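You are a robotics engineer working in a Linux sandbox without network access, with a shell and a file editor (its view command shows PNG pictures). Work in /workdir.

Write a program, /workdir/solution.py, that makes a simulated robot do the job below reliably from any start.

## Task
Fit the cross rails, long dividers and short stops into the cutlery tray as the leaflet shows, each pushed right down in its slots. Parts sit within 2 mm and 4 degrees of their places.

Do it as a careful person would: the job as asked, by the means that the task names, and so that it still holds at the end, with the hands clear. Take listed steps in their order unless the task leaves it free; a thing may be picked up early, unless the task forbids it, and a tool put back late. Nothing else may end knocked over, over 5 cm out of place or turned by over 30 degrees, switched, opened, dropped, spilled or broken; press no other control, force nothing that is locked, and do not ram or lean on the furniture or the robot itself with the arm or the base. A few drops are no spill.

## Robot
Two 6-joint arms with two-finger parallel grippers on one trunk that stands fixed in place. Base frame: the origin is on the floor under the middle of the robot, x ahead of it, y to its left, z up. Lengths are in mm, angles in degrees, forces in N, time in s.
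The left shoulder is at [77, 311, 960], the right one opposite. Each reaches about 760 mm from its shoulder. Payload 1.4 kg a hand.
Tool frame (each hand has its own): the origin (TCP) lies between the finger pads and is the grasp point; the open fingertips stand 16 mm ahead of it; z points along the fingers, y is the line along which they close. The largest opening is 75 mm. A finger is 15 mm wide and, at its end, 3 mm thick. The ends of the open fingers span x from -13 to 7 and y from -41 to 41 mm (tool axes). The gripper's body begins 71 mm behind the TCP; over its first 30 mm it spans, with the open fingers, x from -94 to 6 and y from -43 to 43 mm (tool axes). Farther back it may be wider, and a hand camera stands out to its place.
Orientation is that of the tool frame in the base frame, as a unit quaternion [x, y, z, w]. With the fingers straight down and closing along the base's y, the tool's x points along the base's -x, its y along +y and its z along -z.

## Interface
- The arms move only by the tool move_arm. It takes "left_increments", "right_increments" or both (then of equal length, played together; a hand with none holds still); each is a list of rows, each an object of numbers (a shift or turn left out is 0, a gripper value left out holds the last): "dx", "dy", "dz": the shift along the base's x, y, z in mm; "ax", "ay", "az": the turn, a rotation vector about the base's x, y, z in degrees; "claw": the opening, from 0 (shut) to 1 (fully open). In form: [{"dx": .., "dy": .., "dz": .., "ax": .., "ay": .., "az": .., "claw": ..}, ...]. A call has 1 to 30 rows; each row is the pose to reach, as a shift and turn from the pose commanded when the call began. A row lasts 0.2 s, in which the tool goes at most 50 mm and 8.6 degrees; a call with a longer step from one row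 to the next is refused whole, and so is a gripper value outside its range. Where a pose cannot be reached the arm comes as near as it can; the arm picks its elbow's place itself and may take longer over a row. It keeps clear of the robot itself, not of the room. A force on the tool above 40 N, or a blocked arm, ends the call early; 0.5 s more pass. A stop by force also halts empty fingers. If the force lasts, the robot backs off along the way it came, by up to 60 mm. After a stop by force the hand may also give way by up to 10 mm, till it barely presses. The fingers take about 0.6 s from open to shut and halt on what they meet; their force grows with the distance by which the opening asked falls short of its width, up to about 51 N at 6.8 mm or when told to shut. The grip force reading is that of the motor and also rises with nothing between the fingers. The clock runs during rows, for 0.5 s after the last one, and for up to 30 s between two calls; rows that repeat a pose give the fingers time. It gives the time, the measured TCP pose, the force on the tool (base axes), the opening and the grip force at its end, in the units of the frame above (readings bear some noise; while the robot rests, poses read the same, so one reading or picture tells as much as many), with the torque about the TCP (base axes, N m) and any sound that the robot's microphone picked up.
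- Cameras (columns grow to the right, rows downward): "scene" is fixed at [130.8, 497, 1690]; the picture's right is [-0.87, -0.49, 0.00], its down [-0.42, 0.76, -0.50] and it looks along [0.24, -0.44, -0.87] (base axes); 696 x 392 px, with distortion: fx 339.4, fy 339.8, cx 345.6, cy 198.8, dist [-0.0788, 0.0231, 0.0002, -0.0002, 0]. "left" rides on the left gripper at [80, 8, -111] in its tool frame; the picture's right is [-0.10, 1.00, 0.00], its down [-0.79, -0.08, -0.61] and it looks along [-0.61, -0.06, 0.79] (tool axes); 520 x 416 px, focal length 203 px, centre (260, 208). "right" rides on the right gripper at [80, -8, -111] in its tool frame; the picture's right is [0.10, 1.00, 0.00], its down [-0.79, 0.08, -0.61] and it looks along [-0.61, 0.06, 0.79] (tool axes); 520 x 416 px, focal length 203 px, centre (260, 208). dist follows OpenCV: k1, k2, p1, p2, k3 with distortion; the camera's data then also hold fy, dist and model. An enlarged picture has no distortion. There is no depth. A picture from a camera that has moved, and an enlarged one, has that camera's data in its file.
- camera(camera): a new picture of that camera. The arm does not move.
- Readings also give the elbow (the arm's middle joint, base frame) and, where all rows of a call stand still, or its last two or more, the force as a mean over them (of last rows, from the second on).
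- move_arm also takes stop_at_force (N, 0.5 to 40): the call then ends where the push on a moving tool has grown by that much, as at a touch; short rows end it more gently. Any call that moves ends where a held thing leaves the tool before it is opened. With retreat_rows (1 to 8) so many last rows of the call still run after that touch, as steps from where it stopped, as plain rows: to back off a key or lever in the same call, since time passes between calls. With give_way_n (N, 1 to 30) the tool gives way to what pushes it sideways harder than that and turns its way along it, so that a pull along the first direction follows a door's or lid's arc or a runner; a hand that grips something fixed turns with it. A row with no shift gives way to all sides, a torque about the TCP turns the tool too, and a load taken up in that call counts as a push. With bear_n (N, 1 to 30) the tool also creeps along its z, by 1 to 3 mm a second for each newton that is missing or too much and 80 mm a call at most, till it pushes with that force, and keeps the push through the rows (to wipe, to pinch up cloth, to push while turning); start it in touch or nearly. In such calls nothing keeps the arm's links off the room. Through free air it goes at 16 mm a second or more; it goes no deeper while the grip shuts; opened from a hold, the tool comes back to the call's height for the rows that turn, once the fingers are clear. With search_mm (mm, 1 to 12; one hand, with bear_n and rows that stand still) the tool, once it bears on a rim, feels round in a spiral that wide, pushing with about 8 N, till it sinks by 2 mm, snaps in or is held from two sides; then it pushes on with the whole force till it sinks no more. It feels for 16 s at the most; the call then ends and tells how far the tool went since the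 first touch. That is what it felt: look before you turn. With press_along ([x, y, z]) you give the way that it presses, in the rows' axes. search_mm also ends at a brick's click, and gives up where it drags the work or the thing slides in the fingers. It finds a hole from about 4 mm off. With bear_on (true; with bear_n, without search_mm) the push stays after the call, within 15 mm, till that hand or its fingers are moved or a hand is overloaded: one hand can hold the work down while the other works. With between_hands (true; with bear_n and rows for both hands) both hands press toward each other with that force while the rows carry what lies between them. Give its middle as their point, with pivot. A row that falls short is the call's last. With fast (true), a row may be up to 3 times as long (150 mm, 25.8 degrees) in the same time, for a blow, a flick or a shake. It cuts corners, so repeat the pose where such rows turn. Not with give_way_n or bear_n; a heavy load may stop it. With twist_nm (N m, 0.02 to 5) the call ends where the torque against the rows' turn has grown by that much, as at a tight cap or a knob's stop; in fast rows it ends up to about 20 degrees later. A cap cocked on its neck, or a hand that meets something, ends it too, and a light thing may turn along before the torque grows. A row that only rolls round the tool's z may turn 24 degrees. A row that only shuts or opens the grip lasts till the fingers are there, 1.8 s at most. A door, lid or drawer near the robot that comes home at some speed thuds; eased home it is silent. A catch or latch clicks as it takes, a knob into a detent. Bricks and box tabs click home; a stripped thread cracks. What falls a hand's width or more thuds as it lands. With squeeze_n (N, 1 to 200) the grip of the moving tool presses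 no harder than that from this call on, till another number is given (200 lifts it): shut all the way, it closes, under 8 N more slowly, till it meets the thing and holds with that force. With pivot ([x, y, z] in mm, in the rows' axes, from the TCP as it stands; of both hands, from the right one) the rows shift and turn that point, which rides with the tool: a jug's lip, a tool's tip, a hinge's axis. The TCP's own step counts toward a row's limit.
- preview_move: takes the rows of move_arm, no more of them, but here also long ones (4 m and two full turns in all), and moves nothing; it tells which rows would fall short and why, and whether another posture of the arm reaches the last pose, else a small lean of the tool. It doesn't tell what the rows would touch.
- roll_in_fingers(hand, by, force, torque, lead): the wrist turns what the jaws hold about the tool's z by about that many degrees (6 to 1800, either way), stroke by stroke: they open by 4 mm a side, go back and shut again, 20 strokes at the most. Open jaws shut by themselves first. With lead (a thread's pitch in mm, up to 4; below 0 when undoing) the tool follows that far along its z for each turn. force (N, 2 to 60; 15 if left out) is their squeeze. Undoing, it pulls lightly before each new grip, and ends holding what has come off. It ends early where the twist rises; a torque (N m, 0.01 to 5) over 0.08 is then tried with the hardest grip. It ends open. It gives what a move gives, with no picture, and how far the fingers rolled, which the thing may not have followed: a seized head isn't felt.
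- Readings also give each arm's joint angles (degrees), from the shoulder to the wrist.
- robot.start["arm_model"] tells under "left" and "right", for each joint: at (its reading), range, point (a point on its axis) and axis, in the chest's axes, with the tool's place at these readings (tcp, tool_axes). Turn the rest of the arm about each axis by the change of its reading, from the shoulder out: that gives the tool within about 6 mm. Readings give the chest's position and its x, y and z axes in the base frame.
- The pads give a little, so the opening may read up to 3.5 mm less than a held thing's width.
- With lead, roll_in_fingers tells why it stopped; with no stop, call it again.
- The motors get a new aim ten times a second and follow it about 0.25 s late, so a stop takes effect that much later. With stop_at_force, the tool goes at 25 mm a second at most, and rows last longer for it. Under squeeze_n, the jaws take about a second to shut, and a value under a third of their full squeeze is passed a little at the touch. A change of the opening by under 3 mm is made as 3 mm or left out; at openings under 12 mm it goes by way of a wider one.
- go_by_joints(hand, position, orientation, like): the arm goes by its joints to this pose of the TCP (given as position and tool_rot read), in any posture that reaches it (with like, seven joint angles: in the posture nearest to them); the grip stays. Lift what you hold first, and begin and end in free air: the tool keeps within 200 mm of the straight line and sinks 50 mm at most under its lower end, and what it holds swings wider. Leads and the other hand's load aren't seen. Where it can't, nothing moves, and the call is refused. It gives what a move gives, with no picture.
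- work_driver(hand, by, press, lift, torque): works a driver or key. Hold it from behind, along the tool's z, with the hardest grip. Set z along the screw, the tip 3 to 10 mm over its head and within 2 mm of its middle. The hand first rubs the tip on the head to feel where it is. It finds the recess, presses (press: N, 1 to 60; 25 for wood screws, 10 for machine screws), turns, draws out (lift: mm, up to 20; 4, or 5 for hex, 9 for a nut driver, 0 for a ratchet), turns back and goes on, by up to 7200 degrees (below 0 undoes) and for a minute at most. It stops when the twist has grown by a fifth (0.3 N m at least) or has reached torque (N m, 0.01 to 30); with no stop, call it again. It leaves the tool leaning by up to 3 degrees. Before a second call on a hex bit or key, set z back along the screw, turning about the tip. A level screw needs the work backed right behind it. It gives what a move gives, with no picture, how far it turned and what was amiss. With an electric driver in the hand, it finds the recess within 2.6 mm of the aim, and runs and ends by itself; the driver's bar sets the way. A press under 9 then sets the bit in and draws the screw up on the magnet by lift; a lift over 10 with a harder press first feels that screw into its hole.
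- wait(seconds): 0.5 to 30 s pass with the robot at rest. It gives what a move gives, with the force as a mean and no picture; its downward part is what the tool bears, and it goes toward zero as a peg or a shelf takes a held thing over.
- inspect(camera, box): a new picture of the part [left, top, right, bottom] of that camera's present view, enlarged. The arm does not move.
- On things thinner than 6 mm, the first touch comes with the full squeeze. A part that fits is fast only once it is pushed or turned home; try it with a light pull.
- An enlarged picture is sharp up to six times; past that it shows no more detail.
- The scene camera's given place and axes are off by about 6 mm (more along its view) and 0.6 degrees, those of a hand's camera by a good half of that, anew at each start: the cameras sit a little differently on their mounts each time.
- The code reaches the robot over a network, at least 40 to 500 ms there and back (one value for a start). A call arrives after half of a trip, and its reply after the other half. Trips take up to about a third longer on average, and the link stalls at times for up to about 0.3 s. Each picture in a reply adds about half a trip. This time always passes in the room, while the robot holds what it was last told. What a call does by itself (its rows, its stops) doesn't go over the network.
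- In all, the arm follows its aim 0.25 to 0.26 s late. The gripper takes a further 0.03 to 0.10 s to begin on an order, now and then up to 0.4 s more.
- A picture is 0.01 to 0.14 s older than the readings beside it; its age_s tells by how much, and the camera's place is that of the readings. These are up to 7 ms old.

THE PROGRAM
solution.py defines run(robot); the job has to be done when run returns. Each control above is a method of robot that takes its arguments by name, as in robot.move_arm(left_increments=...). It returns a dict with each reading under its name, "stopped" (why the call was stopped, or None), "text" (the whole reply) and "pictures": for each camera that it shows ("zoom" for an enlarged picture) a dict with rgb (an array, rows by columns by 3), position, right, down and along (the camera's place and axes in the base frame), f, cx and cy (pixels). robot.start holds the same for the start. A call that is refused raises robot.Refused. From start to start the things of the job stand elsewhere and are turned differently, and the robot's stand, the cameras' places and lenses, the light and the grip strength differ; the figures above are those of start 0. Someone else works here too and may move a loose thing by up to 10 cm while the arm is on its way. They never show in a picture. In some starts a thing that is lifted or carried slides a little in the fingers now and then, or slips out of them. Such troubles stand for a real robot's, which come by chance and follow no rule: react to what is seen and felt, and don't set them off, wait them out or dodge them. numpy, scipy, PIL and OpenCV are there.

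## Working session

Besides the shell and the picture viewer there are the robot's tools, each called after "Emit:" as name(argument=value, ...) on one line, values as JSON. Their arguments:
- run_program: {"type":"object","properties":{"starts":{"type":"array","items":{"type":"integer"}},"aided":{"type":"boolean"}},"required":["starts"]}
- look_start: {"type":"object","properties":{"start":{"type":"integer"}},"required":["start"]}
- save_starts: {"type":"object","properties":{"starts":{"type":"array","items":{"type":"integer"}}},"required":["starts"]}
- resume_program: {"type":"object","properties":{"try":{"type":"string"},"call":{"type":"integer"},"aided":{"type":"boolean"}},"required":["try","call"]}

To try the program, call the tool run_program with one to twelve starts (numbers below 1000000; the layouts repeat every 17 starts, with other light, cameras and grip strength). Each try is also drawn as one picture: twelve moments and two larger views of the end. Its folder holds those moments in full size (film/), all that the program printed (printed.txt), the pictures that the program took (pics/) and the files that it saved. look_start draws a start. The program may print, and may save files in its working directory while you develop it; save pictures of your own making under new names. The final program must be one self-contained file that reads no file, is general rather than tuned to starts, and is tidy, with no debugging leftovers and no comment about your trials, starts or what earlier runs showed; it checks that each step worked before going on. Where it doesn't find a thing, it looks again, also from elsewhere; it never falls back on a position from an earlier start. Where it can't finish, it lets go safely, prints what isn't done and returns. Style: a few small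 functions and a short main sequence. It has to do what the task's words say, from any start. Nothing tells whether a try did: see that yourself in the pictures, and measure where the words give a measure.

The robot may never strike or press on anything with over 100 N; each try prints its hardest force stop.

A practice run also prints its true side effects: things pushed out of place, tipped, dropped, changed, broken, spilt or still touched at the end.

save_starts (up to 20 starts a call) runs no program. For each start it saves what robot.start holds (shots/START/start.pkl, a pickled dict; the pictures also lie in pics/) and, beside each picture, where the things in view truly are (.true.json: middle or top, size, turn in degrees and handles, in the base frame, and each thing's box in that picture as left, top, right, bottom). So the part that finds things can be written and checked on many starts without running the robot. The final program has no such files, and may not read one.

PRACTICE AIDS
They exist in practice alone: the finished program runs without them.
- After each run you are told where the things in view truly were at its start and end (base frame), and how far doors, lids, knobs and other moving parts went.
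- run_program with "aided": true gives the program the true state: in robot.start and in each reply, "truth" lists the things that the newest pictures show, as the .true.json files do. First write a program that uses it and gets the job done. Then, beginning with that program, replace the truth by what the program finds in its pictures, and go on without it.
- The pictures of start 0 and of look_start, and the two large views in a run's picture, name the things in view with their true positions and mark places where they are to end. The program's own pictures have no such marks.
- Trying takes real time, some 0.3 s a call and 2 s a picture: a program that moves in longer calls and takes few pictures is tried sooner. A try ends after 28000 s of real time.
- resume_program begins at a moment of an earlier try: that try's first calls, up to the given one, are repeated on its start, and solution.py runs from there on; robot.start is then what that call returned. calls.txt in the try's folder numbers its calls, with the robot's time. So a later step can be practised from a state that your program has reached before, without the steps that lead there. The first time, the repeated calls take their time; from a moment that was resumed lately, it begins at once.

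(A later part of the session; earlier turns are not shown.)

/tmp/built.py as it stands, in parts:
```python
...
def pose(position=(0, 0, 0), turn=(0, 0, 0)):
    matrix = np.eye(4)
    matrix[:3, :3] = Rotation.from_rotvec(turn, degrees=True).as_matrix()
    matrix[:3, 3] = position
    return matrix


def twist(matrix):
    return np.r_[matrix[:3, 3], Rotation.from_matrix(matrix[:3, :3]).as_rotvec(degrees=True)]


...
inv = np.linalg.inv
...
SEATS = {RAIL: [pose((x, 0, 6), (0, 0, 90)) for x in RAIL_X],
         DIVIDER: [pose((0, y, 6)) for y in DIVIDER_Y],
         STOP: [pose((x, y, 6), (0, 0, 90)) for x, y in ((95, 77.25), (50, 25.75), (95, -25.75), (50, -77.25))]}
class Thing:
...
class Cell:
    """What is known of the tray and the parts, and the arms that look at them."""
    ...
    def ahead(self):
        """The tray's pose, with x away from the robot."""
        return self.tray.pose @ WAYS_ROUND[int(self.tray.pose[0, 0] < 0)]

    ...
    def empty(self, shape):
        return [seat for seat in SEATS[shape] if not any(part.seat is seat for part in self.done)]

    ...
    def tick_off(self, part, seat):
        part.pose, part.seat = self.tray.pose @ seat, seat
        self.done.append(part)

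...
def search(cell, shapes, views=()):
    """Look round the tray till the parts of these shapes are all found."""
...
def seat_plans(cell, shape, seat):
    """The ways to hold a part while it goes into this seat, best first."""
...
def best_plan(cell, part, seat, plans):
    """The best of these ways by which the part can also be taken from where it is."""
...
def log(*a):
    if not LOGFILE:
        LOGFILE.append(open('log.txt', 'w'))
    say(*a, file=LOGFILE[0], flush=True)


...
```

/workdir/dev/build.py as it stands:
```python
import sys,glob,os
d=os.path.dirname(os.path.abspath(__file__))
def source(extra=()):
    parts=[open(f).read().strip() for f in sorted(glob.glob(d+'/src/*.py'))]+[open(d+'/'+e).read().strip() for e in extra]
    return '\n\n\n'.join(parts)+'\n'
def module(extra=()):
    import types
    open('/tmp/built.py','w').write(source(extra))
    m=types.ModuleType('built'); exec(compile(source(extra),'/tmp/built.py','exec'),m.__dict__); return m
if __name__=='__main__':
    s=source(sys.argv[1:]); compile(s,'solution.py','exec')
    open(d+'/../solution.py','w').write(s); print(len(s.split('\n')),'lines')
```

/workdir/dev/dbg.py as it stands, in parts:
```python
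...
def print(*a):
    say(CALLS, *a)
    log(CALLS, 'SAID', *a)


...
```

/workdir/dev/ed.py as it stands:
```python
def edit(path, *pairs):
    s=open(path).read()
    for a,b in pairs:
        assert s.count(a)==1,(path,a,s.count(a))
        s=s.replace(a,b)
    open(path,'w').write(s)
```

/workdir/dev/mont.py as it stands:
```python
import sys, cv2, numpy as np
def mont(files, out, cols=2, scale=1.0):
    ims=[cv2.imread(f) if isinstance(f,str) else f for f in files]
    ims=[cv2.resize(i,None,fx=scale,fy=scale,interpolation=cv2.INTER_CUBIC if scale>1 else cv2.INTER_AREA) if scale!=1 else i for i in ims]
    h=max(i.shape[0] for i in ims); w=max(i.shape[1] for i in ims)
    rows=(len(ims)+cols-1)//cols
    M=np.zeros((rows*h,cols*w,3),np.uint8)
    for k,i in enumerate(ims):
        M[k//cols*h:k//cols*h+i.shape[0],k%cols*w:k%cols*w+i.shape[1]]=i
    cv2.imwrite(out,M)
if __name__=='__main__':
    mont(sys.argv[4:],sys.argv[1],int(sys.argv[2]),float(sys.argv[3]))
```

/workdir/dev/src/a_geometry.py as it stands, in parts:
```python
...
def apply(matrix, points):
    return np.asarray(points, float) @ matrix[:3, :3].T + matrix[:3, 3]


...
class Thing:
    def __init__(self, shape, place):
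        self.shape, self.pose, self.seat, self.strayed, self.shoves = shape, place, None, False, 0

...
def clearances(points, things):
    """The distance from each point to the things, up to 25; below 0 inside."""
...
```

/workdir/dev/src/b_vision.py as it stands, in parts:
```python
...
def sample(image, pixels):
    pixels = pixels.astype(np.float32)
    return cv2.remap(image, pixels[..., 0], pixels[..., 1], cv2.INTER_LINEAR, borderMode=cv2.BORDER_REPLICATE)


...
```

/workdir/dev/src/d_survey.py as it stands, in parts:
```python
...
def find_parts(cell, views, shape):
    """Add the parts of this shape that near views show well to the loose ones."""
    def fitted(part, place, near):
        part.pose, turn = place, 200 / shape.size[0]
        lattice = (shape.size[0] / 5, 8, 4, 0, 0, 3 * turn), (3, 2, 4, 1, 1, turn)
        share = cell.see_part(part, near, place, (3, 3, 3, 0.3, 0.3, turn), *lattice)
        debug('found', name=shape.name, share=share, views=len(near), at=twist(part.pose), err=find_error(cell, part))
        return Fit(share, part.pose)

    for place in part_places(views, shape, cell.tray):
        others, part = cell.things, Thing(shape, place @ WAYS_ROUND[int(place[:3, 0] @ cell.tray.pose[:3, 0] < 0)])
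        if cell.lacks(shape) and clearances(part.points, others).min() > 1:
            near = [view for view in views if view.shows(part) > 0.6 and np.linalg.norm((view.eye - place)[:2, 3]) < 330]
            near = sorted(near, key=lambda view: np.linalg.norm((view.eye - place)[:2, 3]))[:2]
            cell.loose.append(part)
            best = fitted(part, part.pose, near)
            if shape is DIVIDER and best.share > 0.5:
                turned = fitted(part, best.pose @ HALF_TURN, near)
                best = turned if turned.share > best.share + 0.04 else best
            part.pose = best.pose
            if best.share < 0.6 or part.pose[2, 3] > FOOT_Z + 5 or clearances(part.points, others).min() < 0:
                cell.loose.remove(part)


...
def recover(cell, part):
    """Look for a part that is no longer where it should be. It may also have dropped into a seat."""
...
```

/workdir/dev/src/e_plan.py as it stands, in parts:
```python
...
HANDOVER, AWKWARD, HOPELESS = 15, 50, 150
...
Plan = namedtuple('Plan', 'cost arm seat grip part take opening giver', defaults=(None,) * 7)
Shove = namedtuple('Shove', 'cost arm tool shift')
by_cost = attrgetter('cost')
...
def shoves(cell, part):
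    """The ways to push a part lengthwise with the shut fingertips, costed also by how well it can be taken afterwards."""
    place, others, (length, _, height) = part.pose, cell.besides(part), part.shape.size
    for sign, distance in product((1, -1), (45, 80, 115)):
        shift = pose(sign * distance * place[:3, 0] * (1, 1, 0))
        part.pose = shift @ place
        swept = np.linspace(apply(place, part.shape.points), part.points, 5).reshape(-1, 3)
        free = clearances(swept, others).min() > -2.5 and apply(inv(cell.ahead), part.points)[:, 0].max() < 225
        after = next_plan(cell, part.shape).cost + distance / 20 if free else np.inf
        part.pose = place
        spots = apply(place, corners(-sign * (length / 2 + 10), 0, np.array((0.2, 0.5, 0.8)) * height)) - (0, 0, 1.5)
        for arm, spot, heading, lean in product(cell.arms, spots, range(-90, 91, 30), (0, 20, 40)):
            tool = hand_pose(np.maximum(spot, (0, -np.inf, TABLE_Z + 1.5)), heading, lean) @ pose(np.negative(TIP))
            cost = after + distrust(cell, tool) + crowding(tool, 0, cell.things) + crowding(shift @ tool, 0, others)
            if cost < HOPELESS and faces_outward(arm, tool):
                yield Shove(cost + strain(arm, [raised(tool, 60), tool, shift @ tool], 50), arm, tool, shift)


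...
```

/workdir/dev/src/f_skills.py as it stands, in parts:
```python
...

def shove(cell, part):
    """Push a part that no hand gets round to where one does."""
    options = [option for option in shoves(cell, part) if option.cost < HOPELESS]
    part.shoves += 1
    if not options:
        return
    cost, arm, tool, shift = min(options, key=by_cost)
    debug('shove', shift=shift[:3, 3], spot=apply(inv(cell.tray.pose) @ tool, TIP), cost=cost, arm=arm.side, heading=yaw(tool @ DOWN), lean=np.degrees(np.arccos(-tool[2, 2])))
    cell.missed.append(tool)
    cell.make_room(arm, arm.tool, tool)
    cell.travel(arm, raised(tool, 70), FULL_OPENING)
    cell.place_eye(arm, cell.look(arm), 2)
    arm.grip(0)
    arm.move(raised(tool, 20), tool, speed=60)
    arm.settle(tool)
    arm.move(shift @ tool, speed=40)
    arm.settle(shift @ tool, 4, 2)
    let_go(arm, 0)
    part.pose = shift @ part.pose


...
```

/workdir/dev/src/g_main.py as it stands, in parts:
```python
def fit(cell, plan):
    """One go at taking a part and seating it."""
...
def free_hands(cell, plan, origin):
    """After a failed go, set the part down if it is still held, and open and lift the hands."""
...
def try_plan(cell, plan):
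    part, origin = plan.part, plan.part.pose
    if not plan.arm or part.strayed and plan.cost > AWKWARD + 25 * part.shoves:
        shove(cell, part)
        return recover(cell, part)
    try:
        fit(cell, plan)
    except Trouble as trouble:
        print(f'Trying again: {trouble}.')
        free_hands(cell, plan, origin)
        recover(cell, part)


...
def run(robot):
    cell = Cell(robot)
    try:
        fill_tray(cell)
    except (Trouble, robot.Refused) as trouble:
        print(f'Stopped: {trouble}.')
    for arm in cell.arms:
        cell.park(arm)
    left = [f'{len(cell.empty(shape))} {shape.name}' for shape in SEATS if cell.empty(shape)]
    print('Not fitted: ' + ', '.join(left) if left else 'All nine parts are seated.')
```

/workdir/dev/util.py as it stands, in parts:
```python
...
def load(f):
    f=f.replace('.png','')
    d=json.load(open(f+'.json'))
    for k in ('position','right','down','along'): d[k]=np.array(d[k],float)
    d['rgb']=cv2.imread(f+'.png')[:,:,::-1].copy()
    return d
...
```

```bash
cat /tmp/t13.py; cat /workdir/dev/plans.py; cat /workdir/dev/sim.py
```

```text
import sys,time,pickle; sys.path[:0]=['/tmp','/workdir/dev']
import numpy as np,cv2,build,data,os
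os.chdir('/tmp')
V=build.module(['dbg.py'])
V.debug=lambda tag,*a,**k: None
class R: pass
for run,n in [a.split(':') for a in sys.argv[1:]]:
    D=pickle.load(open('/workdir/runs/%s/dump.pkl'%run,'rb'))[int(n)]
    S={s.name:s for s in (V.TRAY,V.RAIL,V.DIVIDER,V.STOP)}
    things=[V.Thing(S[k],p) for k,p in D['things']]
    r=R(); r.start=pickle.load(open('/workdir/shots/%s/start.pkl'%run.split('start')[1],'rb'))
    cell=V.Cell(r); cell.tray=things[0]
    for t in things[1:]:
        seats=[s for s in V.SEATS[t.shape] if np.linalg.norm((cell.tray.pose@s-t.pose)[:3,3])<3]
        if seats: cell.tick_off(t,seats[0])
        else: cell.loose.append(t)
    part=things[D['movers'][0]]; part.strayed=True
    def show():
        t=time.time()
        p=V.next_plan(cell,part.shape)
        print(run,part.shape.name,np.round(V.twist(V.inv(cell.tray.pose)@part.pose)),'best %.0f'%p.cost,p.arm and p.arm.side,end=' ')
        if p.giver:
            g=p.giver; tool=part.pose@g.take
            print('giver %.0f w %.0f at %s open %.0f down %.0f apart %.0f'%(g.cost,g.grip.width,np.round(V.apply(g.take,V.TIP)),g.opening,np.degrees(np.arccos(-tool[2,2])),V.hands_apart(g,p)),end=' ')
        print('t %.1f'%(time.time()-t),flush=True)
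    show()
    t=time.time()
    o=sorted(V.shoves(cell,part),key=V.by_cost)
    for s in o[:3]: print('   shove %.0f'%s.cost,s.arm.side,np.round(s.shift[:3,3]),np.round(V.apply(V.inv(cell.tray.pose)@s.tool,V.TIP)),round(V.yaw(s.tool@V.DOWN)),round(np.degrees(np.arccos(-s.tool[2,2]))))
    print('   t %.1f'%(time.time()-t))
    if o:
        part.pose=o[0].shift@part.pose; show()
import sys,time; sys.path.insert(0,'/workdir/dev')
import build,sim,numpy as np
V=build.module(['dbg.py'])
for i in map(int,sys.argv[1:]):
    r=sim.Fake(V,i); cell=V.Cell(r)
    cell.tray=[t for t in r.things if t.shape is V.TRAY][0]; cell.loose=[t for t in r.things if t.shape is not V.TRAY]
    print('start',i,cell.tray.pose[:2,3],round(V.yaw(cell.tray.pose)),end=': ')
    for shape in (V.RAIL,V.DIVIDER,V.STOP):
        if shape is V.STOP and V.too_far(cell,shape): print('PULL',end=' '); cell.move_tray(V.pose(-45*cell.ahead[:3,0]))
        while cell.empty(shape) and any(p.shape is shape for p in cell.loose):
            p=V.next_plan(cell,shape)
            if p.arm is None: print('none'); break
            tool=p.part.pose@p.take
            print('%s%s%.0f%s(t%.0f)'%(shape.name.split()[1][0],p.arm.side[0].upper(),p.cost,'e'*int(p.grip.width>20)+'H'*bool(p.giver),min(99,V.trunk_room(tool),V.trunk_room(cell.tray.pose@p.seat@p.grip.pose))),end=' ')
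            cell.loose.remove(p.part); cell.tick_off(p.part,p.seat)
    print(flush=True)
"""Kinematic stand-in for the robot, to catch errors offline (pictures are rendered from the model)."""
import sys,pickle,numpy as np
sys.path.insert(0,'/workdir/dev')
from scipy.spatial.transform import Rotation
import build,draw
class Fake:
    class Refused(Exception): pass
    def __init__(s,V,i):
        s.V=V; s.seated=[]; s.start=pickle.load(open(f'/workdir/shots/{i}/start.pkl','rb'))
        import json
        th={}
        for c in ['scene','left','right']:
            for t in json.load(open(f'/workdir/shots/{i}/pics/000_{c}.true.json'))['things']: th[(t['name'],tuple(t['centre']))]=t
        s.start['truth']=list(th.values())
        s.things=draw.start_things(V,i)
        s.arms={k:V.Arm(s,k) for k in ('left','right')}
        s.state=dict(s.start); s.state['text']=''; s.state['stopped']=None
    def move_arm(s,**kw):
        V=s.V
        for k,a in s.arms.items():
            rows=kw.get(k+'_increments')
            if not rows: continue
            start=a.aim
            for r in rows:
                aim=V.nudged(start,np.array([r.get(n,0) for n in ('dx','dy','dz','ax','ay','az')]))
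                a.joints,miss=a.inverse(aim,a.joints,a.limits)
                if 'claw' in r:
                    a.opening=r['claw']*75
                    if a.held and a.opening>12:
                        t=a.held; a.held=None; a.riders=[]
                        tray=[x for x in s.things if x.shape is V.TRAY][0]
                        if t is tray: t.pose=V.on_table(t.pose)
                        else:
                            c=lambda p: np.linalg.norm(V.gap(t.pose,p)*(0.5,0.5,0.1,1,1,1))
                            p=min((tray.pose@seat@w for seat in V.SEATS[t.shape] for w in V.WAYS_ROUND),key=c)
                            if c(p)<80: t.pose=p; s.seated.append(t)
                    if r['claw']==0:
                        line=V.apply(a.tool,V.corners((0,-2),np.arange(-37,37,0.25),14))
                        for t in s.things:
                            if t in s.seated: continue
                            loc=V.apply(V.inv(t.pose),line)[:,None]
                            ins=((loc>t.shape.boxes[:,0])&(loc<t.shape.boxes[:,1])).all(2).any(1)
                            ys=V.apply(V.inv(a.tool),line[ins])[:,1]
                            if len(ys) and np.abs(ys).min()<4:
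                                a.held=t; a.hold=V.inv(a.tool)@t.pose; a.opening=(np.ptp(ys) if np.abs(ys).max()<30 else t.shape.size[1] if t.shape is not V.TRAY else 10)-0.6
                                a.riders=[(x,V.inv(t.pose)@x.pose) for x in s.seated] if t.shape is V.TRAY else []
            a.aim=aim; a.correct(np.eye(4))
            for x,rel in getattr(a,'riders',[]): x.pose=a.held.pose@rel
            t=a.tool; q=np.zeros(7); q[V.JOINTS]=a.joints
            s.state.update({k+'_position':t[:3,3].tolist(),k+'_tool_rot':Rotation.from_matrix(t[:3,:3]).as_quat().tolist(),k+'_joint angles':q.tolist(),k+'_gripper_width':a.opening})
        return dict(s.state)
    def render(s,side,f,cx,cy):
        V=s.V; a=s.arms[side]; eye=a.eye
        u,v=np.meshgrid(np.arange(0,520,2)+1,np.arange(0,416,2)+1)
        d=np.stack([(u-cx)/f,(v-cy)/f,np.ones(u.shape)],-1).reshape(-1,3)*300
        c=V.cast(eye[:3,3],V.apply(eye,d),s.things)[1].reshape(208,260,3)
        import cv2
        return dict(rgb=cv2.resize(c,(520,416),interpolation=cv2.INTER_LINEAR).astype(np.uint8),f=f,cx=cx,cy=cy)
    def camera(s,camera): return {'pictures':{camera:s.render(camera,203.3,260,208)}}
    def inspect(s,camera,box):
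        if camera=='scene': return {'pictures':{'zoom':s.start['pictures']['scene']}}
        k=520/(box[2]-box[0]); return {'pictures':{'zoom':s.render(camera,203.3*k,(260-box[0])*k,(208-box[1])*k)}}
if __name__=='__main__':
    import os; os.makedirs('/tmp/sim',exist_ok=True); os.chdir('/tmp/sim')
    V=build.module(sys.argv[2:]); V.run(Fake(V,int(sys.argv[1])))
```

```bash
cd /workdir/runs; sed -n '61,86p;245,262p;830,903p' 025_start8/log.txt | cut -c1-200 | grep -v "_part.jpg" 
```

```text
[26] peak score=0.39 at=[ 423.  -195.     0.6]
[26] peak score=0.35 at=[ 423.  -237.     0.6]
[26] peak score=0.31 at=[ 441.  -276.    -0.8]
[26] peak score=0.18 at=[ 396.  -120.    -0.8]
[26] peak score=0.15 at=[ 387.  -156.    -0.8]
[26] peak score=0.14 at=[411.  159.   -0.8]
[26] peak score=0.13 at=[ 624.  -198.     0.6]
[26] peak score=0.11 at=[426.  -90.   -0.8]
[26] found name=long divider share=0.79 views=2 at=[ 423.5 -196.1  743.3   -0.1   -0.1   -0.5] err=[ 0.7 -1.1 -1.7 -0.1 -0.1  0.2]
[26] found name=long divider share=0.72 views=2 at=[ 423.  -196.1  743.2   -0.3    0.2  179.5] err=[   0.1   -1.1   -1.8    0.3   -0.2 -179.8]
[26] found name=long divider share=0.75 views=2 at=[ 423.2 -236.5  742.9   -0.2   -0.1   -0.6] err=[ 0.9 -1.5 -2.1 -0.2 -0.1  0.1]
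[26] found name=long divider share=0.8 views=2 at=[ 423.  -236.6  743.    -0.2    0.5  179.4] err=[   0.7   -1.6   -2.     0.2   -0.5 -179.9]
[26] found name=long divider share=0.94 views=1 at=[ 427.7 -278.   739.4   -0.2   -0.    -0.6] err=[ 6.  -2.9 -5.6 -0.2 -0.   0.1]
[26] found name=long divider share=0.82 views=1 at=[ 428.1 -277.9  740.1   -0.     0.5  179.4] err=[   6.4   -2.9   -4.9    0.    -0.5 -179.8]
[26] peak score=0.45 at=[402. 213. -90.]
[26] peak score=0.45 at=[510.  210.   88.6]
[141] d147_eye.jpg share=0.87 moved=[ 0.9 -1.4  0.5 -0.  -0.1 -0.1]
[141] state x=-0.51 y=[ 0.2 -0. ] h=[-0.  0.] F=[0.  0.1 4.2] slip=[ 1.1  0.2 -0.8  0.  -0.8  0. ] err=[ 0.5  0.1 -1.   1. ]
[141] work offset=[0. 0. 0. 0. 0. 0.] push=[ 0  0 -8  0  0  0] shake=[0 0 0]
[146] d150_eye.jpg share=0.95 moved=[-0.1 -0.1 -0.2 -0.   0.  -0. ]
[147] d151_eye.jpg share=0.95 moved=[-0.7  0.1 -1.1  0.   0.2  0.1]
[147] state x=-0.2 y=[-0.   0.1] h=[-0.4  0. ] home=0.94 err=[-0.2  0.1 -0.2  0. ]
[147] ===== name=long divider arm=left cost=24.23 seat=[ 0.  51.5] width=6.0 lean=30.0 giver=6.0
[150] NOTE None ["right hand out of reach, approached as far as the arm can: row 23 (row 23: the arm would meet the robot's body; short by 4.0 mm and 1.0 degrees)"]
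[151] d154_eye.jpg share=0.9 moved=[ 0.8 -1.5 -3.6  0.2 -0.3  0.3]
[157] shut miss=[ 0.5 -0.1 -0.4  0.1 -0.   0. ] w=5.5
INJECTED drop at [  21.  -92.  100.   -4.   -5. -122.]
[161] SAID Trying again: a long divider slipped out of the fingers.
[394] SAID Trying again: a short stop slipped out of the fingers.
[400] d662_eye.jpg share=0.94 moved=[ 1.9  1.2  0.4 -0.1 -0.  -0.1]
[404] d663_eye.jpg share=0.91 moved=[ 2.1  0.2  0.3  0.   0.2 -0.3]
[408] d664_eye.jpg share=0.9 moved=[ 3.   1.2  0.2 -0.2  0.1 -0.1]
[409] strays scores=[759.7 687.1 627.7 593.1 527.  475.  327.1 300.4   5.9   0. ]
[409] stayed share=0.34 best=0.7
[409] d728_stray.jpg share=0.7 at=[ 89.5  77.5  47.5 -20.2 -29.8  97.8] err=[-0.1 -0.1 -0.2 31.6 32. ]
[409] d729_stray.jpg share=0.7 at=[ 89.5  77.5  47.5 -20.2 -29.8  97.8] err=[-0.1 -0.1 -0.2 31.6 32. ]
[409] d730_stray.jpg share=0.7 at=[ 89.5  77.5  47.5 -20.2 -29.8  97.8] err=[-0.1 -0.1 -0.2 31.6 32. ]
[409] ===== name=short stop arm=right cost=3.98 seat=[ 50.  -77.2] width=6.0 lean=30.0 giver=0
[410] post tool=[387.5  79.6 950.8] heading=0.0 joints=[ 51.7  39.6  59.2  57.1 113.4  47.8] cost=2.86 options=32
```

```bash
cd /workdir/runs; sed -n '902,925p' 025_start8/log.txt | cut -c1-200; cat > /tmp/t14.py <<'E'
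import sys,time,pickle; sys.path[:0]=['/tmp','/workdir/dev']
import numpy as np,cv2,build,data,os
os.chdir('/tmp')
V=build.module(['dbg.py'])
V.debug=lambda tag,*a,**k: None
class R: pass
run,n=sys.argv[1].split(':')
D=pickle.load(open('/workdir/runs/%s/dump.pkl'%run,'rb'))[int(n)]
S={s.name:s for s in (V.TRAY,V.RAIL,V.DIVIDER,V.STOP)}
things=[V.Thing(S[k],p) for k,p in D['things']]
r=R(); r.start=pickle.load(open('/workdir/shots/%s/start.pkl'%run.split('start')[1],'rb'))
cell=V.Cell(r); cell.tray=things[0]
for t in things[1:]:
    seats=[s for s in V.SEATS[t.shape] if np.linalg.norm((cell.tray.pose@s-t.pose)[:3,3])<3]
    if seats: cell.tick_off(t,seats[0])
    else: cell.loose.append(t)
for t in cell.loose: print(t.shape.name,np.round(V.twist(V.inv(cell.tray.pose)@t.pose)))
shape=S[sys.argv[2]]
parts=[p for p in cell.loose if p.shape is shape]
for seat in cell.empty(shape):
    ways=V.seat_plans(cell,shape,seat)
    print(seat[:2,3],[round(V.best_plan(cell,p,seat,ways).cost) for p in parts])
E
python3 /tmp/t14.py 025_start8:151 "long divider"
```

```text
[409] ===== name=short stop arm=right cost=3.98 seat=[ 50.  -77.2] width=6.0 lean=30.0 giver=0
[410] post tool=[387.5  79.6 950.8] heading=0.0 joints=[ 51.7  39.6  59.2  57.1 113.4  47.8] cost=2.86 options=32
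[412] d731_eye.jpg share=0.92 moved=[ 1.3  0.4 -0.2  0.1  0.2 -0.1]
[414] d732_eye.jpg share=0.89 moved=[ 1.   1.6 -0.3 -0.1  0.1  0.2]
[414] d733_part.jpg share=0.76 moved=[ 0.   0.1  0.1 -0.3 -0.5  0.6]
[414] d734_part.jpg share=0.76 moved=[ 0.   0.1  0.1 -0.3 -0.5  0.6]
[416] d735_part.jpg share=0.79 moved=[ 0.   1.  -0.   0.1  0.   0.6]
[419] shut miss=[ 0.2  1.6 -0.7 -0.1  0.2  0.1] w=5.1
[422] post tool=[ 329.3   69.5 1016.8] heading=-30.0 joints=[39.4  4.  95.6 50.7 95.2  8. ] cost=8.09 options=31
[424] d736_eye.jpg share=0.94 moved=[ 1.   1.6  0.1  0.2  0.2 -0.2]
[425] d737_eye.jpg share=0.91 moved=[3.6 0.3 0.5 0.2 0.  0.3]
[425] d738_part.jpg share=0.76 moved=[ 2.2  0.1  0.8 -0.   0.1 -0.1]
[425] d739_part.jpg share=0.76 moved=[ 2.2  0.1  0.8 -0.   0.1 -0.1]
[425] state x=3.24 y=[6.9 7.4] h=[71.9 72.1] F=[-1.3  0.   0. ] slip=[ 2.5  0.1  0.  -0.   0.3 -0.1] err=[-0.1 -1.4  0.   1. ]
[428] d740_eye.jpg share=0.96 moved=[-0.1 -0.   0.1  0.  -0.  -0. ]
[429] d741_eye.jpg share=0.87 moved=[ 0.2 -0.5 -0.1  0.1 -0.   0. ]
[429] d742_part.jpg share=0.75 moved=[-0.   0.1 -0.1 -0.1 -0.2 -0.1]
[429] d743_part.jpg share=0.75 moved=[-0.   0.1 -0.1 -0.1 -0.2 -0.1]
[429] state x=-0.45 y=[14.8 14.8] h=[53.8 53.8] F=[-0.6  1.   0.9] slip=[ 2.5  0.  -0.1 -0.1  0.1 -0.1] err=[-0.7 -1.2 -0.2  0. ]
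[430] work offset=[ 0. 15. 50.  0.  0.  0.] push=[ 0.   0.  -2.5  0.   0.   0. ] shake=[0 0 0]
[432] d744_eye.jpg share=0.95 moved=[-0.1 -0.2  0.1  0.  -0.  -0. ]
[433] d745_eye.jpg share=0.85 moved=[ 0.4 -0.3  0.6 -0.  -0.1 -0.1]
[433] d746_part.jpg share=0.74 moved=[-0.1  0.   0.1 -0.  -0.1 -0.1]
[433] d747_part.jpg share=0.74 moved=[-0.1  0.   0.1 -0.  -0.1 -0.1]
long divider [  -0. -236.    3.   -0.   -0.    0.]
long divider [  -0. -276.    3.    0.   -1. -180.]
long divider [   5. -317.   -1.   -0.   -0.    0.]
short stop [-28. 173.   4.   0.  -0. -90.]
short stop [ 83. 173.   3.  -0.  -0.  90.]
short stop [ 27. 173.   4.  -0.  -0. -91.]
short stop [-83. 173.   5.   0.   0.  90.]
[ 0.  51.5] [4, 150, 4]
[0. 0.] [2, 150, 2]
[  0.  -51.5] [0, 150, 0]
```

```bash
cd /workdir/runs; python3 ../dev/mont.py /tmp/m.png 2 0.6 025_start8/d730_stray.jpg 025_start8/d733_part.jpg 025_start8/d734_part.jpg 025_start8/d735_part.jpg; python3 - <<'E'
import glob,re,numpy as np
ds=[]
for f in sorted(glob.glob('/workdir/runs/0*/log.txt')):
    L=[l for l in open(f) if 'found name=long divider' in l]
    for a,b in zip(L,L[1:]):
        try:
            ea=[float(x) for x in re.search(r'err=\[(.*?)\]',a).group(1).split()]; eb=[float(x) for x in re.search(r'err=\[(.*?)\]',b).group(1).split()]
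        except Exception: continue
        if abs(ea[5])<10 and abs(eb[5])>170 and abs(ea[1]-eb[1])<5:
            ds.append((round(float(re.search(r'share=([\d.]+)',b).group(1))-float(re.search(r'share=([\d.]+)',a).group(1)),2),f.split('/')[-2]))
        if abs(ea[5])>170 and abs(eb[5])<10 and abs(ea[1]-eb[1])<5: print('first turned',f)
ds.sort(); print(len(ds),ds[-8:],np.percentile([d[0] for d in ds],[5,25,50,75,95]))
import json
for i in range(17):
    th={}
    for c in ['scene','left','right']:
        for t in json.load(open(f'/workdir/shots/{i}/pics/000_{c}.true.json'))['things']: th[(t['name'],tuple(t['centre']))]=t
    tr=[t for t in th.values() if 'tray' in t['name']][0]
    print(i,tr['yaw'],[round((t['yaw']-tr['yaw']+180)%360-180) for t in th.values() if 'divider' in t['name']])
E
```

```text
first turned /workdir/runs/019_start14/log.txt
first turned /workdir/runs/019_start17/log.txt
first turned /workdir/runs/019_start17/log.txt
first turned /workdir/runs/019_start3/log.txt
first turned /workdir/runs/019_start3/log.txt
first turned /workdir/runs/019_start4/log.txt
first turned /workdir/runs/019_start6/log.txt
first turned /workdir/runs/019_start9/log.txt
first turned /workdir/runs/020_start1/log.txt
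first turned /workdir/runs/020_start1/log.txt
first turned /workdir/runs/020_start10/log.txt
first turned /workdir/runs/020_start10/log.txt
first turned /workdir/runs/020_start12/log.txt
first turned /workdir/runs/020_start12/log.txt
first turned /workdir/runs/020_start2/log.txt
first turned /workdir/runs/020_start2/log.txt
first turned /workdir/runs/020_start5/log.txt
first turned /workdir/runs/020_start5/log.txt
first turned /workdir/runs/020_start8/log.txt
first turned /workdir/runs/020_start8/log.txt
first turned /workdir/runs/021_start1/log.txt
first turned /workdir/runs/021_start1/log.txt
first turned /workdir/runs/021_start2/log.txt
first turned /workdir/runs/021_start2/log.txt
first turned /workdir/runs/021_start5/log.txt
first turned /workdir/runs/021_start5/log.txt
first turned /workdir/runs/021_start9/log.txt
first turned /workdir/runs/022_start1/log.txt
first turned /workdir/runs/022_start1/log.txt
first turned /workdir/runs/022_start5/log.txt
first turned /workdir/runs/022_start5/log.txt
first turned /workdir/runs/022_start8/log.txt
first turned /workdir/runs/022_start8/log.txt
first turned /workdir/runs/022_start8/log.txt
first turned /workdir/runs/022_start9/log.txt
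first turned /workdir/runs/023_start100/log.txt
first turned /workdir/runs/023_start100/log.txt
first turned /workdir/runs/023_start101/log.txt
first turned /workdir/runs/023_start101/log.txt
first turned /workdir/runs/023_start102/log.txt
first turned /workdir/runs/023_start102/log.txt
first turned /workdir/runs/023_start103/log.txt
first turned /workdir/runs/023_start104/log.txt
first turned /workdir/runs/023_start104/log.txt
first turned /workdir/runs/023_start105/log.txt
first turned /workdir/runs/023_start105/log.txt
first turned /workdir/runs/023_start106/log.txt
first turned /workdir/runs/023_start106/log.txt
first turned /workdir/runs/023_start115/log.txt
first turned /workdir/runs/023_start115/log.txt
first turned /workdir/runs/023_start115/log.txt
first turned /workdir/runs/023_start115/log.txt
first turned /workdir/runs/023_start115/log.txt
first turned /workdir/runs/025_start123/log.txt
first turned /workdir/runs/025_start132/log.txt
first turned /workdir/runs/025_start132/log.txt
first turned /workdir/runs/025_start5/log.txt
first turned /workdir/runs/025_start5/log.txt
first turned /workdir/runs/025_start8/log.txt
first turned /workdir/runs/025_start8/log.txt
first turned /workdir/runs/025_start9/log.txt
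119 [(0.03, '021_start9'), (0.04, '019_start3'), (0.04, '019_start6'), (0.05, '025_start8'), (0.07, '019_start4'), (0.09, '019_start14'), (0.09, '025_start9'), (0.09, '025_start9')] [-0.22  -0.155 -0.1   -0.06   0.04 ]
0 -90.0 [0, 0, 0]
1 -90.0 [0, 0, 1]
2 -90.0 [0, 0, -1]
3 -90.0 [0, 0, -3]
4 -90.0 [0, 0, -2]
5 -90.0 [0, 0, 3]
6 -91.0 [1, 1, 1]
7 -90.0 [0, 0, 0]
8 -90.0 [0, 0, 0]
9 -90.0 [0, 0, -1]
10 -90.0 [0, 0, 0]
11 -90.0 [0, 0, 0]
12 -90.0 [0, 0, 4]
13 -45.0 [0, 0, 0]
14 -90.0 [0, 0, 0]
15 -90.0 [0, 0, 2]
16 -90.0 [0, 0, 0]
```

View /tmp/m.png

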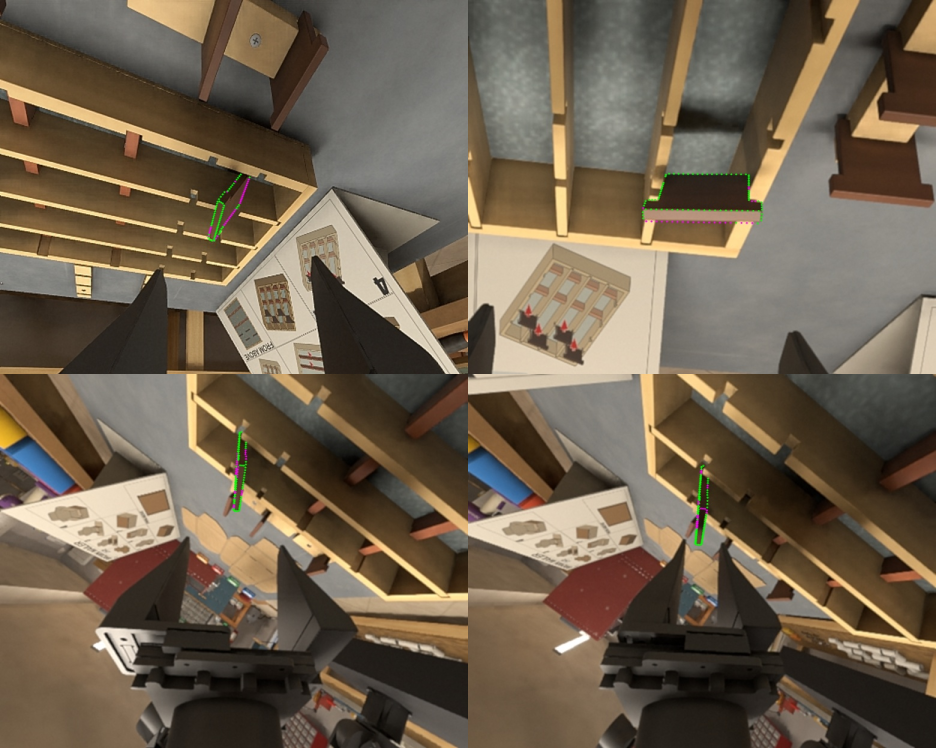

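```bash
cd /workdir/dev; python3 - <<'E'
from ed import edit
edit('src/b_vision.py',("""    pixels = pixels.astype(np.float32)
    return cv2.remap(image, pixels[..., 0], pixels[..., 1], cv2.INTER_LINEAR, borderMode=cv2.BORDER_REPLICATE)
""","""    bands = np.array_split(pixels.astype(np.float32), len(pixels) // 30000 + 1)
    return np.concatenate([cv2.remap(image, band, None, cv2.INTER_LINEAR, borderMode=cv2.BORDER_REPLICATE) for band in bands])
"""))
edit('src/d_survey.py',("turned.share > best.share + 0.04","turned.share > best.share + 0.15"))
edit('src/a_geometry.py',("self.shape, self.pose, self.seat, self.strayed, self.shoves = shape, place, None, False, 0","self.shape, self.pose, self.seat, self.strayed = shape, place, None, False"))
edit('src/e_plan.py',('''    """The ways to push a part lengthwise with the shut fingertips, costed also by how well it can be taken afterwards."""''',
'''    """The ways to push a part lengthwise, but not past the tray's ends, costed also by how well it can be taken afterwards."""'''),
("""        free = clearances(swept, others).min() > -2.5 and apply(inv(cell.ahead), part.points)[:, 0].max() < 225
""","""        ahead = apply(inv(cell.ahead), part.points)[:, 0]
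        free = clearances(swept, others).min() > -2.5 and abs(ahead.min() + ahead.max()) < 250 and ahead.max() < 225
"""),
("Shove = namedtuple('Shove', 'cost arm tool shift')","Shove = namedtuple('Shove', 'cost arm tool shift part')"),
("arm, tool, shift)\n","arm, tool, shift, part)\n"))
edit('src/f_skills.py',('''def shove(cell, part):
    """Push a part that no hand gets round to where one does."""
    options = [option for option in shoves(cell, part) if option.cost < HOPELESS]
    part.shoves += 1
    if not options:
        return
    cost, arm, tool, shift = min(options, key=by_cost)
''','''def shove(cell, push):
    """With the shut fingertips, push a part that no hand gets round to where one does."""
    cost, arm, tool, shift, part = push
'''))
edit('src/g_main.py',('''    part, origin = plan.part, plan.part.pose
    if not plan.arm or part.strayed and plan.cost > AWKWARD + 25 * part.shoves:
        shove(cell, part)
        return recover(cell, part)
    try:
        fit(cell, plan)
    except Trouble as trouble:
        print(f'Trying again: {trouble}.')
        free_hands(cell, plan, origin)
        recover(cell, part)
''','''    """Fit the part, or first push it to a better place. Unless it is then seated, look where it has got to."""
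    part, origin = plan.part, plan.part.pose
    pushes = shoves(cell, part) if plan.cost > (AWKWARD if part.strayed else HOPELESS - 1) else ()
    push = min(pushes, key=by_cost, default=None)
    if push and push.cost < plan.cost - 10:
        shove(cell, push)
    elif plan.arm:
        try:
            return fit(cell, plan)
        except Exception as trouble:
            print(f'Trying again: {trouble}.')
            free_hands(cell, plan, origin)
    recover(cell, part)
'''),("except (Trouble, robot.Refused) as trouble:","except Exception as trouble:"))
E
python3 /tmp/t13.py 022_start5:183 022_start9:122 022_start8:604; grep -n "_stray\|shove" ../runs/025_start5/log.txt | cut -c1-200
```

```text
022_start5 long divider [ -10. -156.   23. -115.    0.    0.] best 104 left giver 103 w 50 at [70. -3. 25.] open 72 down 38 apart 6 t 2.6
   shove 101 left [80.  2. -0.] [-164. -147.   17.] -90 20
   shove 101 right [80.  2. -0.] [-164. -147.   17.] 90 20
   shove 101 right [80.  2. -0.] [-164. -147.   17.] 90 40
   t 14.5
022_start5 long divider [  70. -156.   23. -115.    0.    0.] best 97 left giver 86 w 50 at [129.  -1.  25.] open 58 down 50 apart 3 t 2.6
022_start9 cross rail [ -25. -112.    5.   90.   -1.   -1.] best 150 None t 1.7
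   shove 472 right [115.  -4.   0.] [-139. -128.    3.] -30 0
   shove 496 right [115.  -4.   0.] [-139. -121.    3.] -30 0
   shove 533 right [115.  -4.   0.] [-139. -121.    3.] -90 0
   t 11.9
022_start9 cross rail [  90. -114.    5.   90.   -1.   -1.] best 21 left giver 18 w 22 at [70. -4. 11.] open 44 down 0 apart 10 t 1.6
022_start8 long divider [ -7. -93.  35. -90.   7.  10.] best 30 left giver 29 w 50 at [-130.   -0.   25.] open 72 down 20 apart 31 t 1.4
   t 2.3
326:[164] d210_stray.jpg share=0.88 at=[ -13.2 -156.3   22.2 -108.9    0.1    0.1] err=[ -0.2   1.4   1.1 108.9 115. ]
327:[164] d211_stray.jpg share=0.88 at=[ -13.2 -156.3   22.2 -108.9    0.1    0.1] err=[ -0.2   1.4   1.1 108.9 115. ]
328:[164] d212_stray.jpg share=0.88 at=[ -13.2 -156.3   22.2 -108.9    0.1    0.1] err=[ -0.2   1.4   1.1 108.9 115. ]
329:[164] shove shift=[-115.    -2.2    0. ] spot=[ 140.3 -146.9   17.2] cost=56.76 arm=right heading=-30.0 lean=40.0
399:[188] d280_stray.jpg share=0.84 at=[-119.6 -156.9   21.7 -111.9   -0.3   -0.3] err=[  0.4  -0.7  -0.6 111.9 113. ]
400:[188] d281_stray.jpg share=0.84 at=[-119.6 -156.9   21.7 -111.9   -0.3   -0.3] err=[  0.4  -0.7  -0.6 111.9 113. ]
401:[188] d282_stray.jpg share=0.84 at=[-119.6 -156.9   21.7 -111.9   -0.3   -0.3] err=[  0.4  -0.7  -0.6 111.9 113. ]
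402:[188] shove shift=[-115.    -2.5   -0. ] spot=[  33.9 -147.4   17.3] cost=83.79 arm=right heading=-60.0 lean=0.0
473:[210] d350_stray.jpg share=0.45 at=[-126.8 -270.1   80.5   11.9   39.7 -162.7] err=[-130.    -6.8   72.5   28.4    0. ]
474:[210] d351_stray.jpg share=0.45 at=[-126.8 -270.1   80.5   11.9   39.7 -162.7] err=[-130.    -6.8   72.5   28.4    0. ]
475:[210] d352_stray.jpg share=0.45 at=[-126.8 -270.1   80.5   11.9   39.7 -162.7] err=[-130.    -6.8   72.5   28.4    0. ]
544:[221] d419_stray.jpg share=0.5 at=[-158.6 -274.8   68.4   -7.4    8.6   10.3] err=[-156.2    3.7   62.9   11.3    0. ]
545:[221] d420_stray.jpg share=0.5 at=[-158.6 -274.8   68.4   -7.4    8.6   10.3] err=[-156.2    3.7   62.9   11.3    0. ]
546:[221] d421_stray.jpg share=0.5 at=[-158.6 -274.8   68.4   -7.4    8.6   10.3] err=[-156.2    3.7   62.9   11.3    0. ]
615:[233] d488_stray.jpg share=0.56 at=[-143.9 -374.7   20.8   32.6    4.2  -19.9] err=[-134.5  -46.1   16.9   32.7    0. ]
616:[233] d489_stray.jpg share=0.56 at=[-143.9 -374.7   20.8   32.6    4.2  -19.9] err=[-134.5  -46.1   16.9   32.7    0. ]
617:[233] d490_stray.jpg share=0.56 at=[-143.9 -374.7   20.8   32.6    4.2  -19.9] err=[-134.5  -46.1   16.9   32.7    0. ]
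755:[284] d577_stray.jpg share=0.95 at=[-0.2  0.   6.1  0.1  0.2  0. ] err=[-1.1 -0.   0.1  0.2  0. ]
756:[284] d578_stray.jpg share=0.95 at=[-0.2  0.   6.1  0.1  0.2  0. ] err=[-1.1 -0.   0.1  0.2  0. ]
757:[284] d579_stray.jpg share=0.95 at=[-0.2  0.   6.1  0.1  0.2  0. ] err=[-1.1 -0.   0.1  0.2  0. ]
```

Emit:
run_program(starts=[200,201,202,203,204,205,206,207,208,209,210,211], aided=true)

```text
start 200: the program ran to its end; ended at 799 s after 505 calls; force stops 0; side effects: none; picture: runs/026_start200/film.png
truly, at the start (base frame, mm): cutlery tray middle [396.0, 163.0, 768.0], turned -45.0 degrees; cross rail middle [506.0, 53.0, 756.0], turned 45.0 degrees; cross rail middle [534.0, 25.0, 756.0], turned 45.0 degrees; long divider middle [562.0, -3.0, 770.0], turned -45.0 degrees; long divider middle [590.0, -32.0, 770.0], turned -45.0 degrees; long divider middle [619.0, -60.0, 770.0], turned -45.0 degrees; short stop middle [216.0, 226.0, 770.0], turned -45.0 degrees; short stop middle [255.0, 265.0, 770.0], turned -45.0 degrees; short stop middle [294.0, 304.0, 770.0], turned -45.0 degrees; short stop middle [333.0, 343.0, 770.0], turned -45.0 degrees; brown mailer right inner wall middle [149.0, 339.0, 741.0], turned to 0.0 degrees (shut 90.0, open 0.0); brown mailer right wall top middle [126.0, 362.0, 741.0], turned to 0.0 degrees (shut 90.0, open 0.0); brown mailer right outer wall middle [102.0, 386.0, 741.0], turned to -0.0 degrees (shut 90.0, open 0.0); brown mailer right back ear middle [156.0, 453.0, 741.0], turned to 0.0 degrees (shut 90.0, open 0.0); brown mailer right lid wing middle [210.0, 522.0, 741.0], turned to 0.0 degrees (shut 90.0, open 0.0); cutlery tray leaflet middle [619.0, 380.0, 873.0], turned -30.0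 degrees
truly, at the end (base frame, mm): cutlery tray middle [396.0, 163.0, 768.0], turned -45.0 degrees; cross rail middle [389.0, 156.0, 757.0], turned 135.0 degrees; cross rail middle [332.0, 99.0, 757.0], turned 135.0 degrees; long divider middle [396.0, 163.0, 771.0], turned -45.0 degrees; long divider middle [432.0, 127.0, 771.0], turned -45.0 degrees; long divider middle [359.0, 199.0, 771.0], turned -45.0 degrees; short stop middle [412.0, 217.0, 771.0], turned -45.0 degrees; short stop middle [485.0, 144.0, 771.0], turned -45.0 degrees; short stop middle [481.0, 212.0, 771.0], turned -45.0 degrees; short stop middle [408.0, 284.0, 771.0], turned -45.0 degrees; brown mailer right lid wing middle [210.0, 522.0, 741.0], turned to 0.0 degrees (shut 90.0, open 0.0); brown mailer right back ear middle [156.0, 453.0, 741.0], turned to 0.0 degrees (shut 90.0, open 0.0); brown mailer right inner wall middle [149.0, 339.0, 741.0], turned to 0.0 degrees (shut 90.0, open 0.0); brown mailer right wall top middle [126.0, 362.0, 741.0], turned to 0.0 degrees (shut 90.0, open 0.0); brown mailer right outer wall middle [102.0, 386.0, 741.0], turned to -0.0 degrees (shut 90.0, open 0.0); brown mailer lid middle [139.0, 592.0, 741.0], turned to -0.0 degrees (shut 90.0, open 0.0)
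truly, parts that move: brown mailer right inner wall turns from 90 (shut) to 0 (open) degrees: 0 at the start, 0 to 0 on the way, 0 at the end; brown mailer right wall top turns from 90 (shut) to 0 (open) degrees: 0 at the start, 0 to 0 on the way, 0 at the end; brown mailer right outer wall turns from 90 (shut) to 0 (open) degrees: -0 at the start, -0 to -0 on the way, -0 at the end; brown mailer right back ear turns from 90 (shut) to 0 (open) degrees: 0 at the start, 0 to 0 on the way, 0 at the end; brown mailer right lid wing turns from 90 (shut) to 0 (open) degrees: 0 at the start, 0 to 0 on the way, 0 at the end; brown mailer lid turns from 90 (shut) to 0 (open) degrees: -0 at the start, -0 to -0 on the way, -0 at the end; brown mailer back wall turns from 90 (shut) to 0 (open) degrees: -0 at the start, -0 to -0 on the way, -0 at the end
[37] Trying again: the hand does not get to a cross rail.
[104] Trying again: a cross rail slipped out of the fingers.
[505] All nine parts are seated.

start 201: the program ran to its end; ended at 677 s after 469 calls; force stops 0; side effects: none; picture: runs/026_start201/film.png
truly, at the start (base frame, mm): cutlery tray middle [545.0, 35.0, 768.0], turned -90.0 degrees; cross rail middle [545.0, -120.0, 756.0], turned 0.0 degrees; cross rail middle [545.0, -160.0, 756.0], turned 0.0 degrees; long divider middle [545.0, -200.0, 770.0], turned -90.0 degrees; long divider middle [545.0, -240.0, 770.0], turned -90.0 degrees; long divider middle [547.0, -304.0, 765.0], turned -90.0 degrees; short stop middle [463.0, 207.0, 770.0], turned -90.0 degrees; short stop middle [518.0, 207.0, 770.0], turned -90.0 degrees; short stop middle [573.0, 207.0, 770.0], turned -90.0 degrees; short stop middle [628.0, 207.0, 770.0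], turned -90.0 degrees; brown mailer front wall middle [408.0, 520.0, 741.0], turned to 0.0 degrees (shut 90.0, open 0.0); brown mailer right front ear middle [409.0, 410.0, 741.0], turned to -0.0 degrees (shut 90.0, open 0.0); brown mailer left front ear middle [409.0, 630.0, 741.0], turned to -0.0 degrees (shut 90.0, open 0.0); brown mailer middle [495.0, 520.0, 741.0], turned -90.0 degrees; brown mailer right outer wall middle [495.0, 401.0, 741.0], turned to -0.0 degrees (shut 90.0, open 0.0); brown mailer right wall top middle [495.0, 367.0, 741.0], turned to 0.0 degrees (shut 90.0, open 0.0)
truly, at the end (base frame, mm): cutlery tray middle [534.0, 37.0, 768.0], turned -90.0 degrees; cross rail middle [524.0, 37.0, 757.0], turned 90.0 degrees; cross rail middle [444.0, 36.0, 757.0], turned 90.0 degrees; long divider middle [534.0, 89.0, 771.0], turned -90.0 degrees; long divider middle [533.0, 38.0, 771.0], turned -90.0 degrees; long divider middle [535.0, -14.0, 771.0], turned -90.0 degrees; short stop middle [585.0, -40.0, 771.0], turned -89.0 degrees; short stop middle [629.0, 115.0, 771.0], turned -90.0 degrees; short stop middle [584.0, 64.0, 771.0], turned -90.0 degrees; short stop middle [629.0, 13.0, 772.0], turned -89.0 degrees; brown mailer right front ear middle [409.0, 410.0, 741.0], turned to -0.0 degrees (shut 90.0, open 0.0); brown mailer front wall middle [408.0, 520.0, 741.0], turned to 0.0 degrees (shut 90.0, open 0.0); brown mailer right outer wall middle [495.0, 401.0, 741.0], turned to -0.0 degrees (shut 90.0, open 0.0); brown mailer right inner wall middle [495.0, 334.0, 741.0], turned to 0.0 degrees (shut 90.0, open 0.0); brown mailer middle [495.0, 520.0, 741.0], turned -90.0 degrees; brown mailer left front ear middle [409.0, 630.0,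 741.0], turned to -0.0 degrees (shut 90.0, open 0.0)
truly, parts that move: brown mailer front wall turns from 90 (shut) to 0 (open) degrees: 0 at the start, 0 to 0 on the way, 0 at the end; brown mailer right front ear turns from 90 (shut) to 0 (open) degrees: -0 at the start, -0 to -0 on the way, -0 at the end; brown mailer left front ear turns from 90 (shut) to 0 (open) degrees: -0 at the start, -0 to -0 on the way, -0 at the end; brown mailer right outer wall turns from 90 (shut) to 0 (open) degrees: -0 at the start, -0 to -0 on the way, -0 at the end; brown mailer right wall top turns from 90 (shut) to 0 (open) degrees: 0 at the start, 0 to 0 on the way, 0 at the end; brown mailer right inner wall turns from 90 (shut) to 0 (open) degrees: 0 at the start, 0 to 0 on the way, 0 at the end; brown mailer right back ear turns from 90 (shut) to 0 (open) degrees: 0 at the start, 0 to 0 on the way, 0 at the end; brown mailer right lid wing turns from 90 (shut) to 0 (open) degrees: 0 at the start, 0 to 0 on the way, 0 at the end
[469] All nine parts are seated.

start 202: the program did not end by itself; ended at 8609 s after 14760 calls; force stops 0; side effects: cutlery stop0 is still touched; picture: runs/026_start202/film.png
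truly, at the start (base frame, mm): cutlery tray middle [445.0, 35.0, 768.0], turned -90.0 degrees; cross rail middle [445.0, -120.0, 756.0], turned 0.0 degrees; cross rail middle [445.0, -160.0, 756.0], turned 0.0 degrees; long divider middle [445.0, -200.0, 770.0], turned -90.0 degrees; long divider middle [445.0, -240.0, 770.0], turned -90.0 degrees; long divider middle [554.0, -301.0, 765.0], turned -88.0 degrees; short stop middle [363.0, 207.0, 770.0], turned -90.0 degrees; short stop middle [418.0, 207.0, 770.0], turned -90.0 degrees; short stop middle [473.0, 207.0, 770.0], turned -90.0 degrees; short stop middle [528.0, 207.0, 770.0], turned -90.0 degrees; brown mailer right front ear middle [309.0, 410.0, 741.0], turned to -0.0 degrees (shut 90.0, open 0.0); brown mailer front wall middle [308.0, 520.0, 741.0], turned to 0.0 degrees (shut 90.0, open 0.0); brown mailer middle [395.0, 520.0, 741.0], turned -90.0 degrees; brown mailer right outer wall middle [395.0, 401.0, 741.0], turned to -0.0 degrees (shut 90.0, open 0.0); brown mailer right wall top middle [395.0, 367.0, 741.0], turned to 0.0 degrees (shut 90.0, open 0.0); brown mailer left front ear middle [309.0, 630.0, 741.0], turned to -0.0 degrees (shut 90.0, open 0.0)
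truly, at the end (base frame, mm): cutlery tray middle [454.0, 45.0, 768.0], turned -87.0 degrees; cross rail middle [364.0, 41.0, 757.0], turned 93.0 degrees; cross rail middle [444.0, 45.0, 757.0], turned 93.0 degrees; long divider middle [454.0, 45.0, 771.0], turned -87.0 degrees; long divider middle [457.0, -6.0, 771.0], turned -87.0 degrees; long divider middle [451.0, 97.0, 771.0], turned -87.0 degrees; short stop middle [508.0, -29.0, 772.0], turned -88.0 degrees; short stop middle [545.0, 127.0, 771.0], turned -88.0 degrees; short stop middle [502.0, 74.0, 771.0], turned -87.0 degrees; short stop middle [550.0, 25.0, 771.0], turned -86.0 degrees; cutlery tray leaflet middle [755.0, 21.0, 873.0], turned -97.0 degrees; brown mailer right inner wall middle [395.0, 334.0, 741.0], turned to 0.0 degrees (shut 90.0, open 0.0); brown mailer right wall top middle [395.0, 367.0, 741.0], turned to 0.0 degrees (shut 90.0, open 0.0); brown mailer right front ear middle [309.0, 410.0, 741.0], turned to -0.0 degrees (shut 90.0, open 0.0); brown mailer right outer wall middle [395.0, 401.0, 741.0], turned to -0.0 degrees (shut 90.0, open 0.0); brown mailer right back ear middle [481.0, 410.0, 741.0], turned to 0.0 degrees (shut 90.0, open 0.0)
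truly, parts that move: brown mailer right front ear turns from 90 (shut) to 0 (open) degrees: -0 at the start, -0 to -0 on the way, -0 at the end; brown mailer front wall turns from 90 (shut) to 0 (open) degrees: 0 at the start, 0 to 0 on the way, 0 at the end; brown mailer right outer wall turns from 90 (shut) to 0 (open) degrees: -0 at the start, -0 to -0 on the way, -0 at the end; brown mailer right wall top turns from 90 (shut) to 0 (open) degrees: 0 at the start, 0 to 0 on the way, 0 at the end; brown mailer left front ear turns from 90 (shut) to 0 (open) degrees: -0 at the start, -0 to -0 on the way, -0 at the end; brown mailer right inner wall turns from 90 (shut) to 0 (open) degrees: 0 at the start, 0 to 0 on the way, 0 at the end; brown mailer right back ear turns from 90 (shut) to 0 (open) degrees: 0 at the start, 0 to 0 on the way, 0 at the end; brown mailer right lid wing turns from 90 (shut) to 0 (open) degrees: 0 at the start, 0 to 0 on the way, 0 at the end

start 203: the program ran to its end; ended at 798 s after 421 calls; force stops 0; side effects: none; picture: runs/026_start203/film.png
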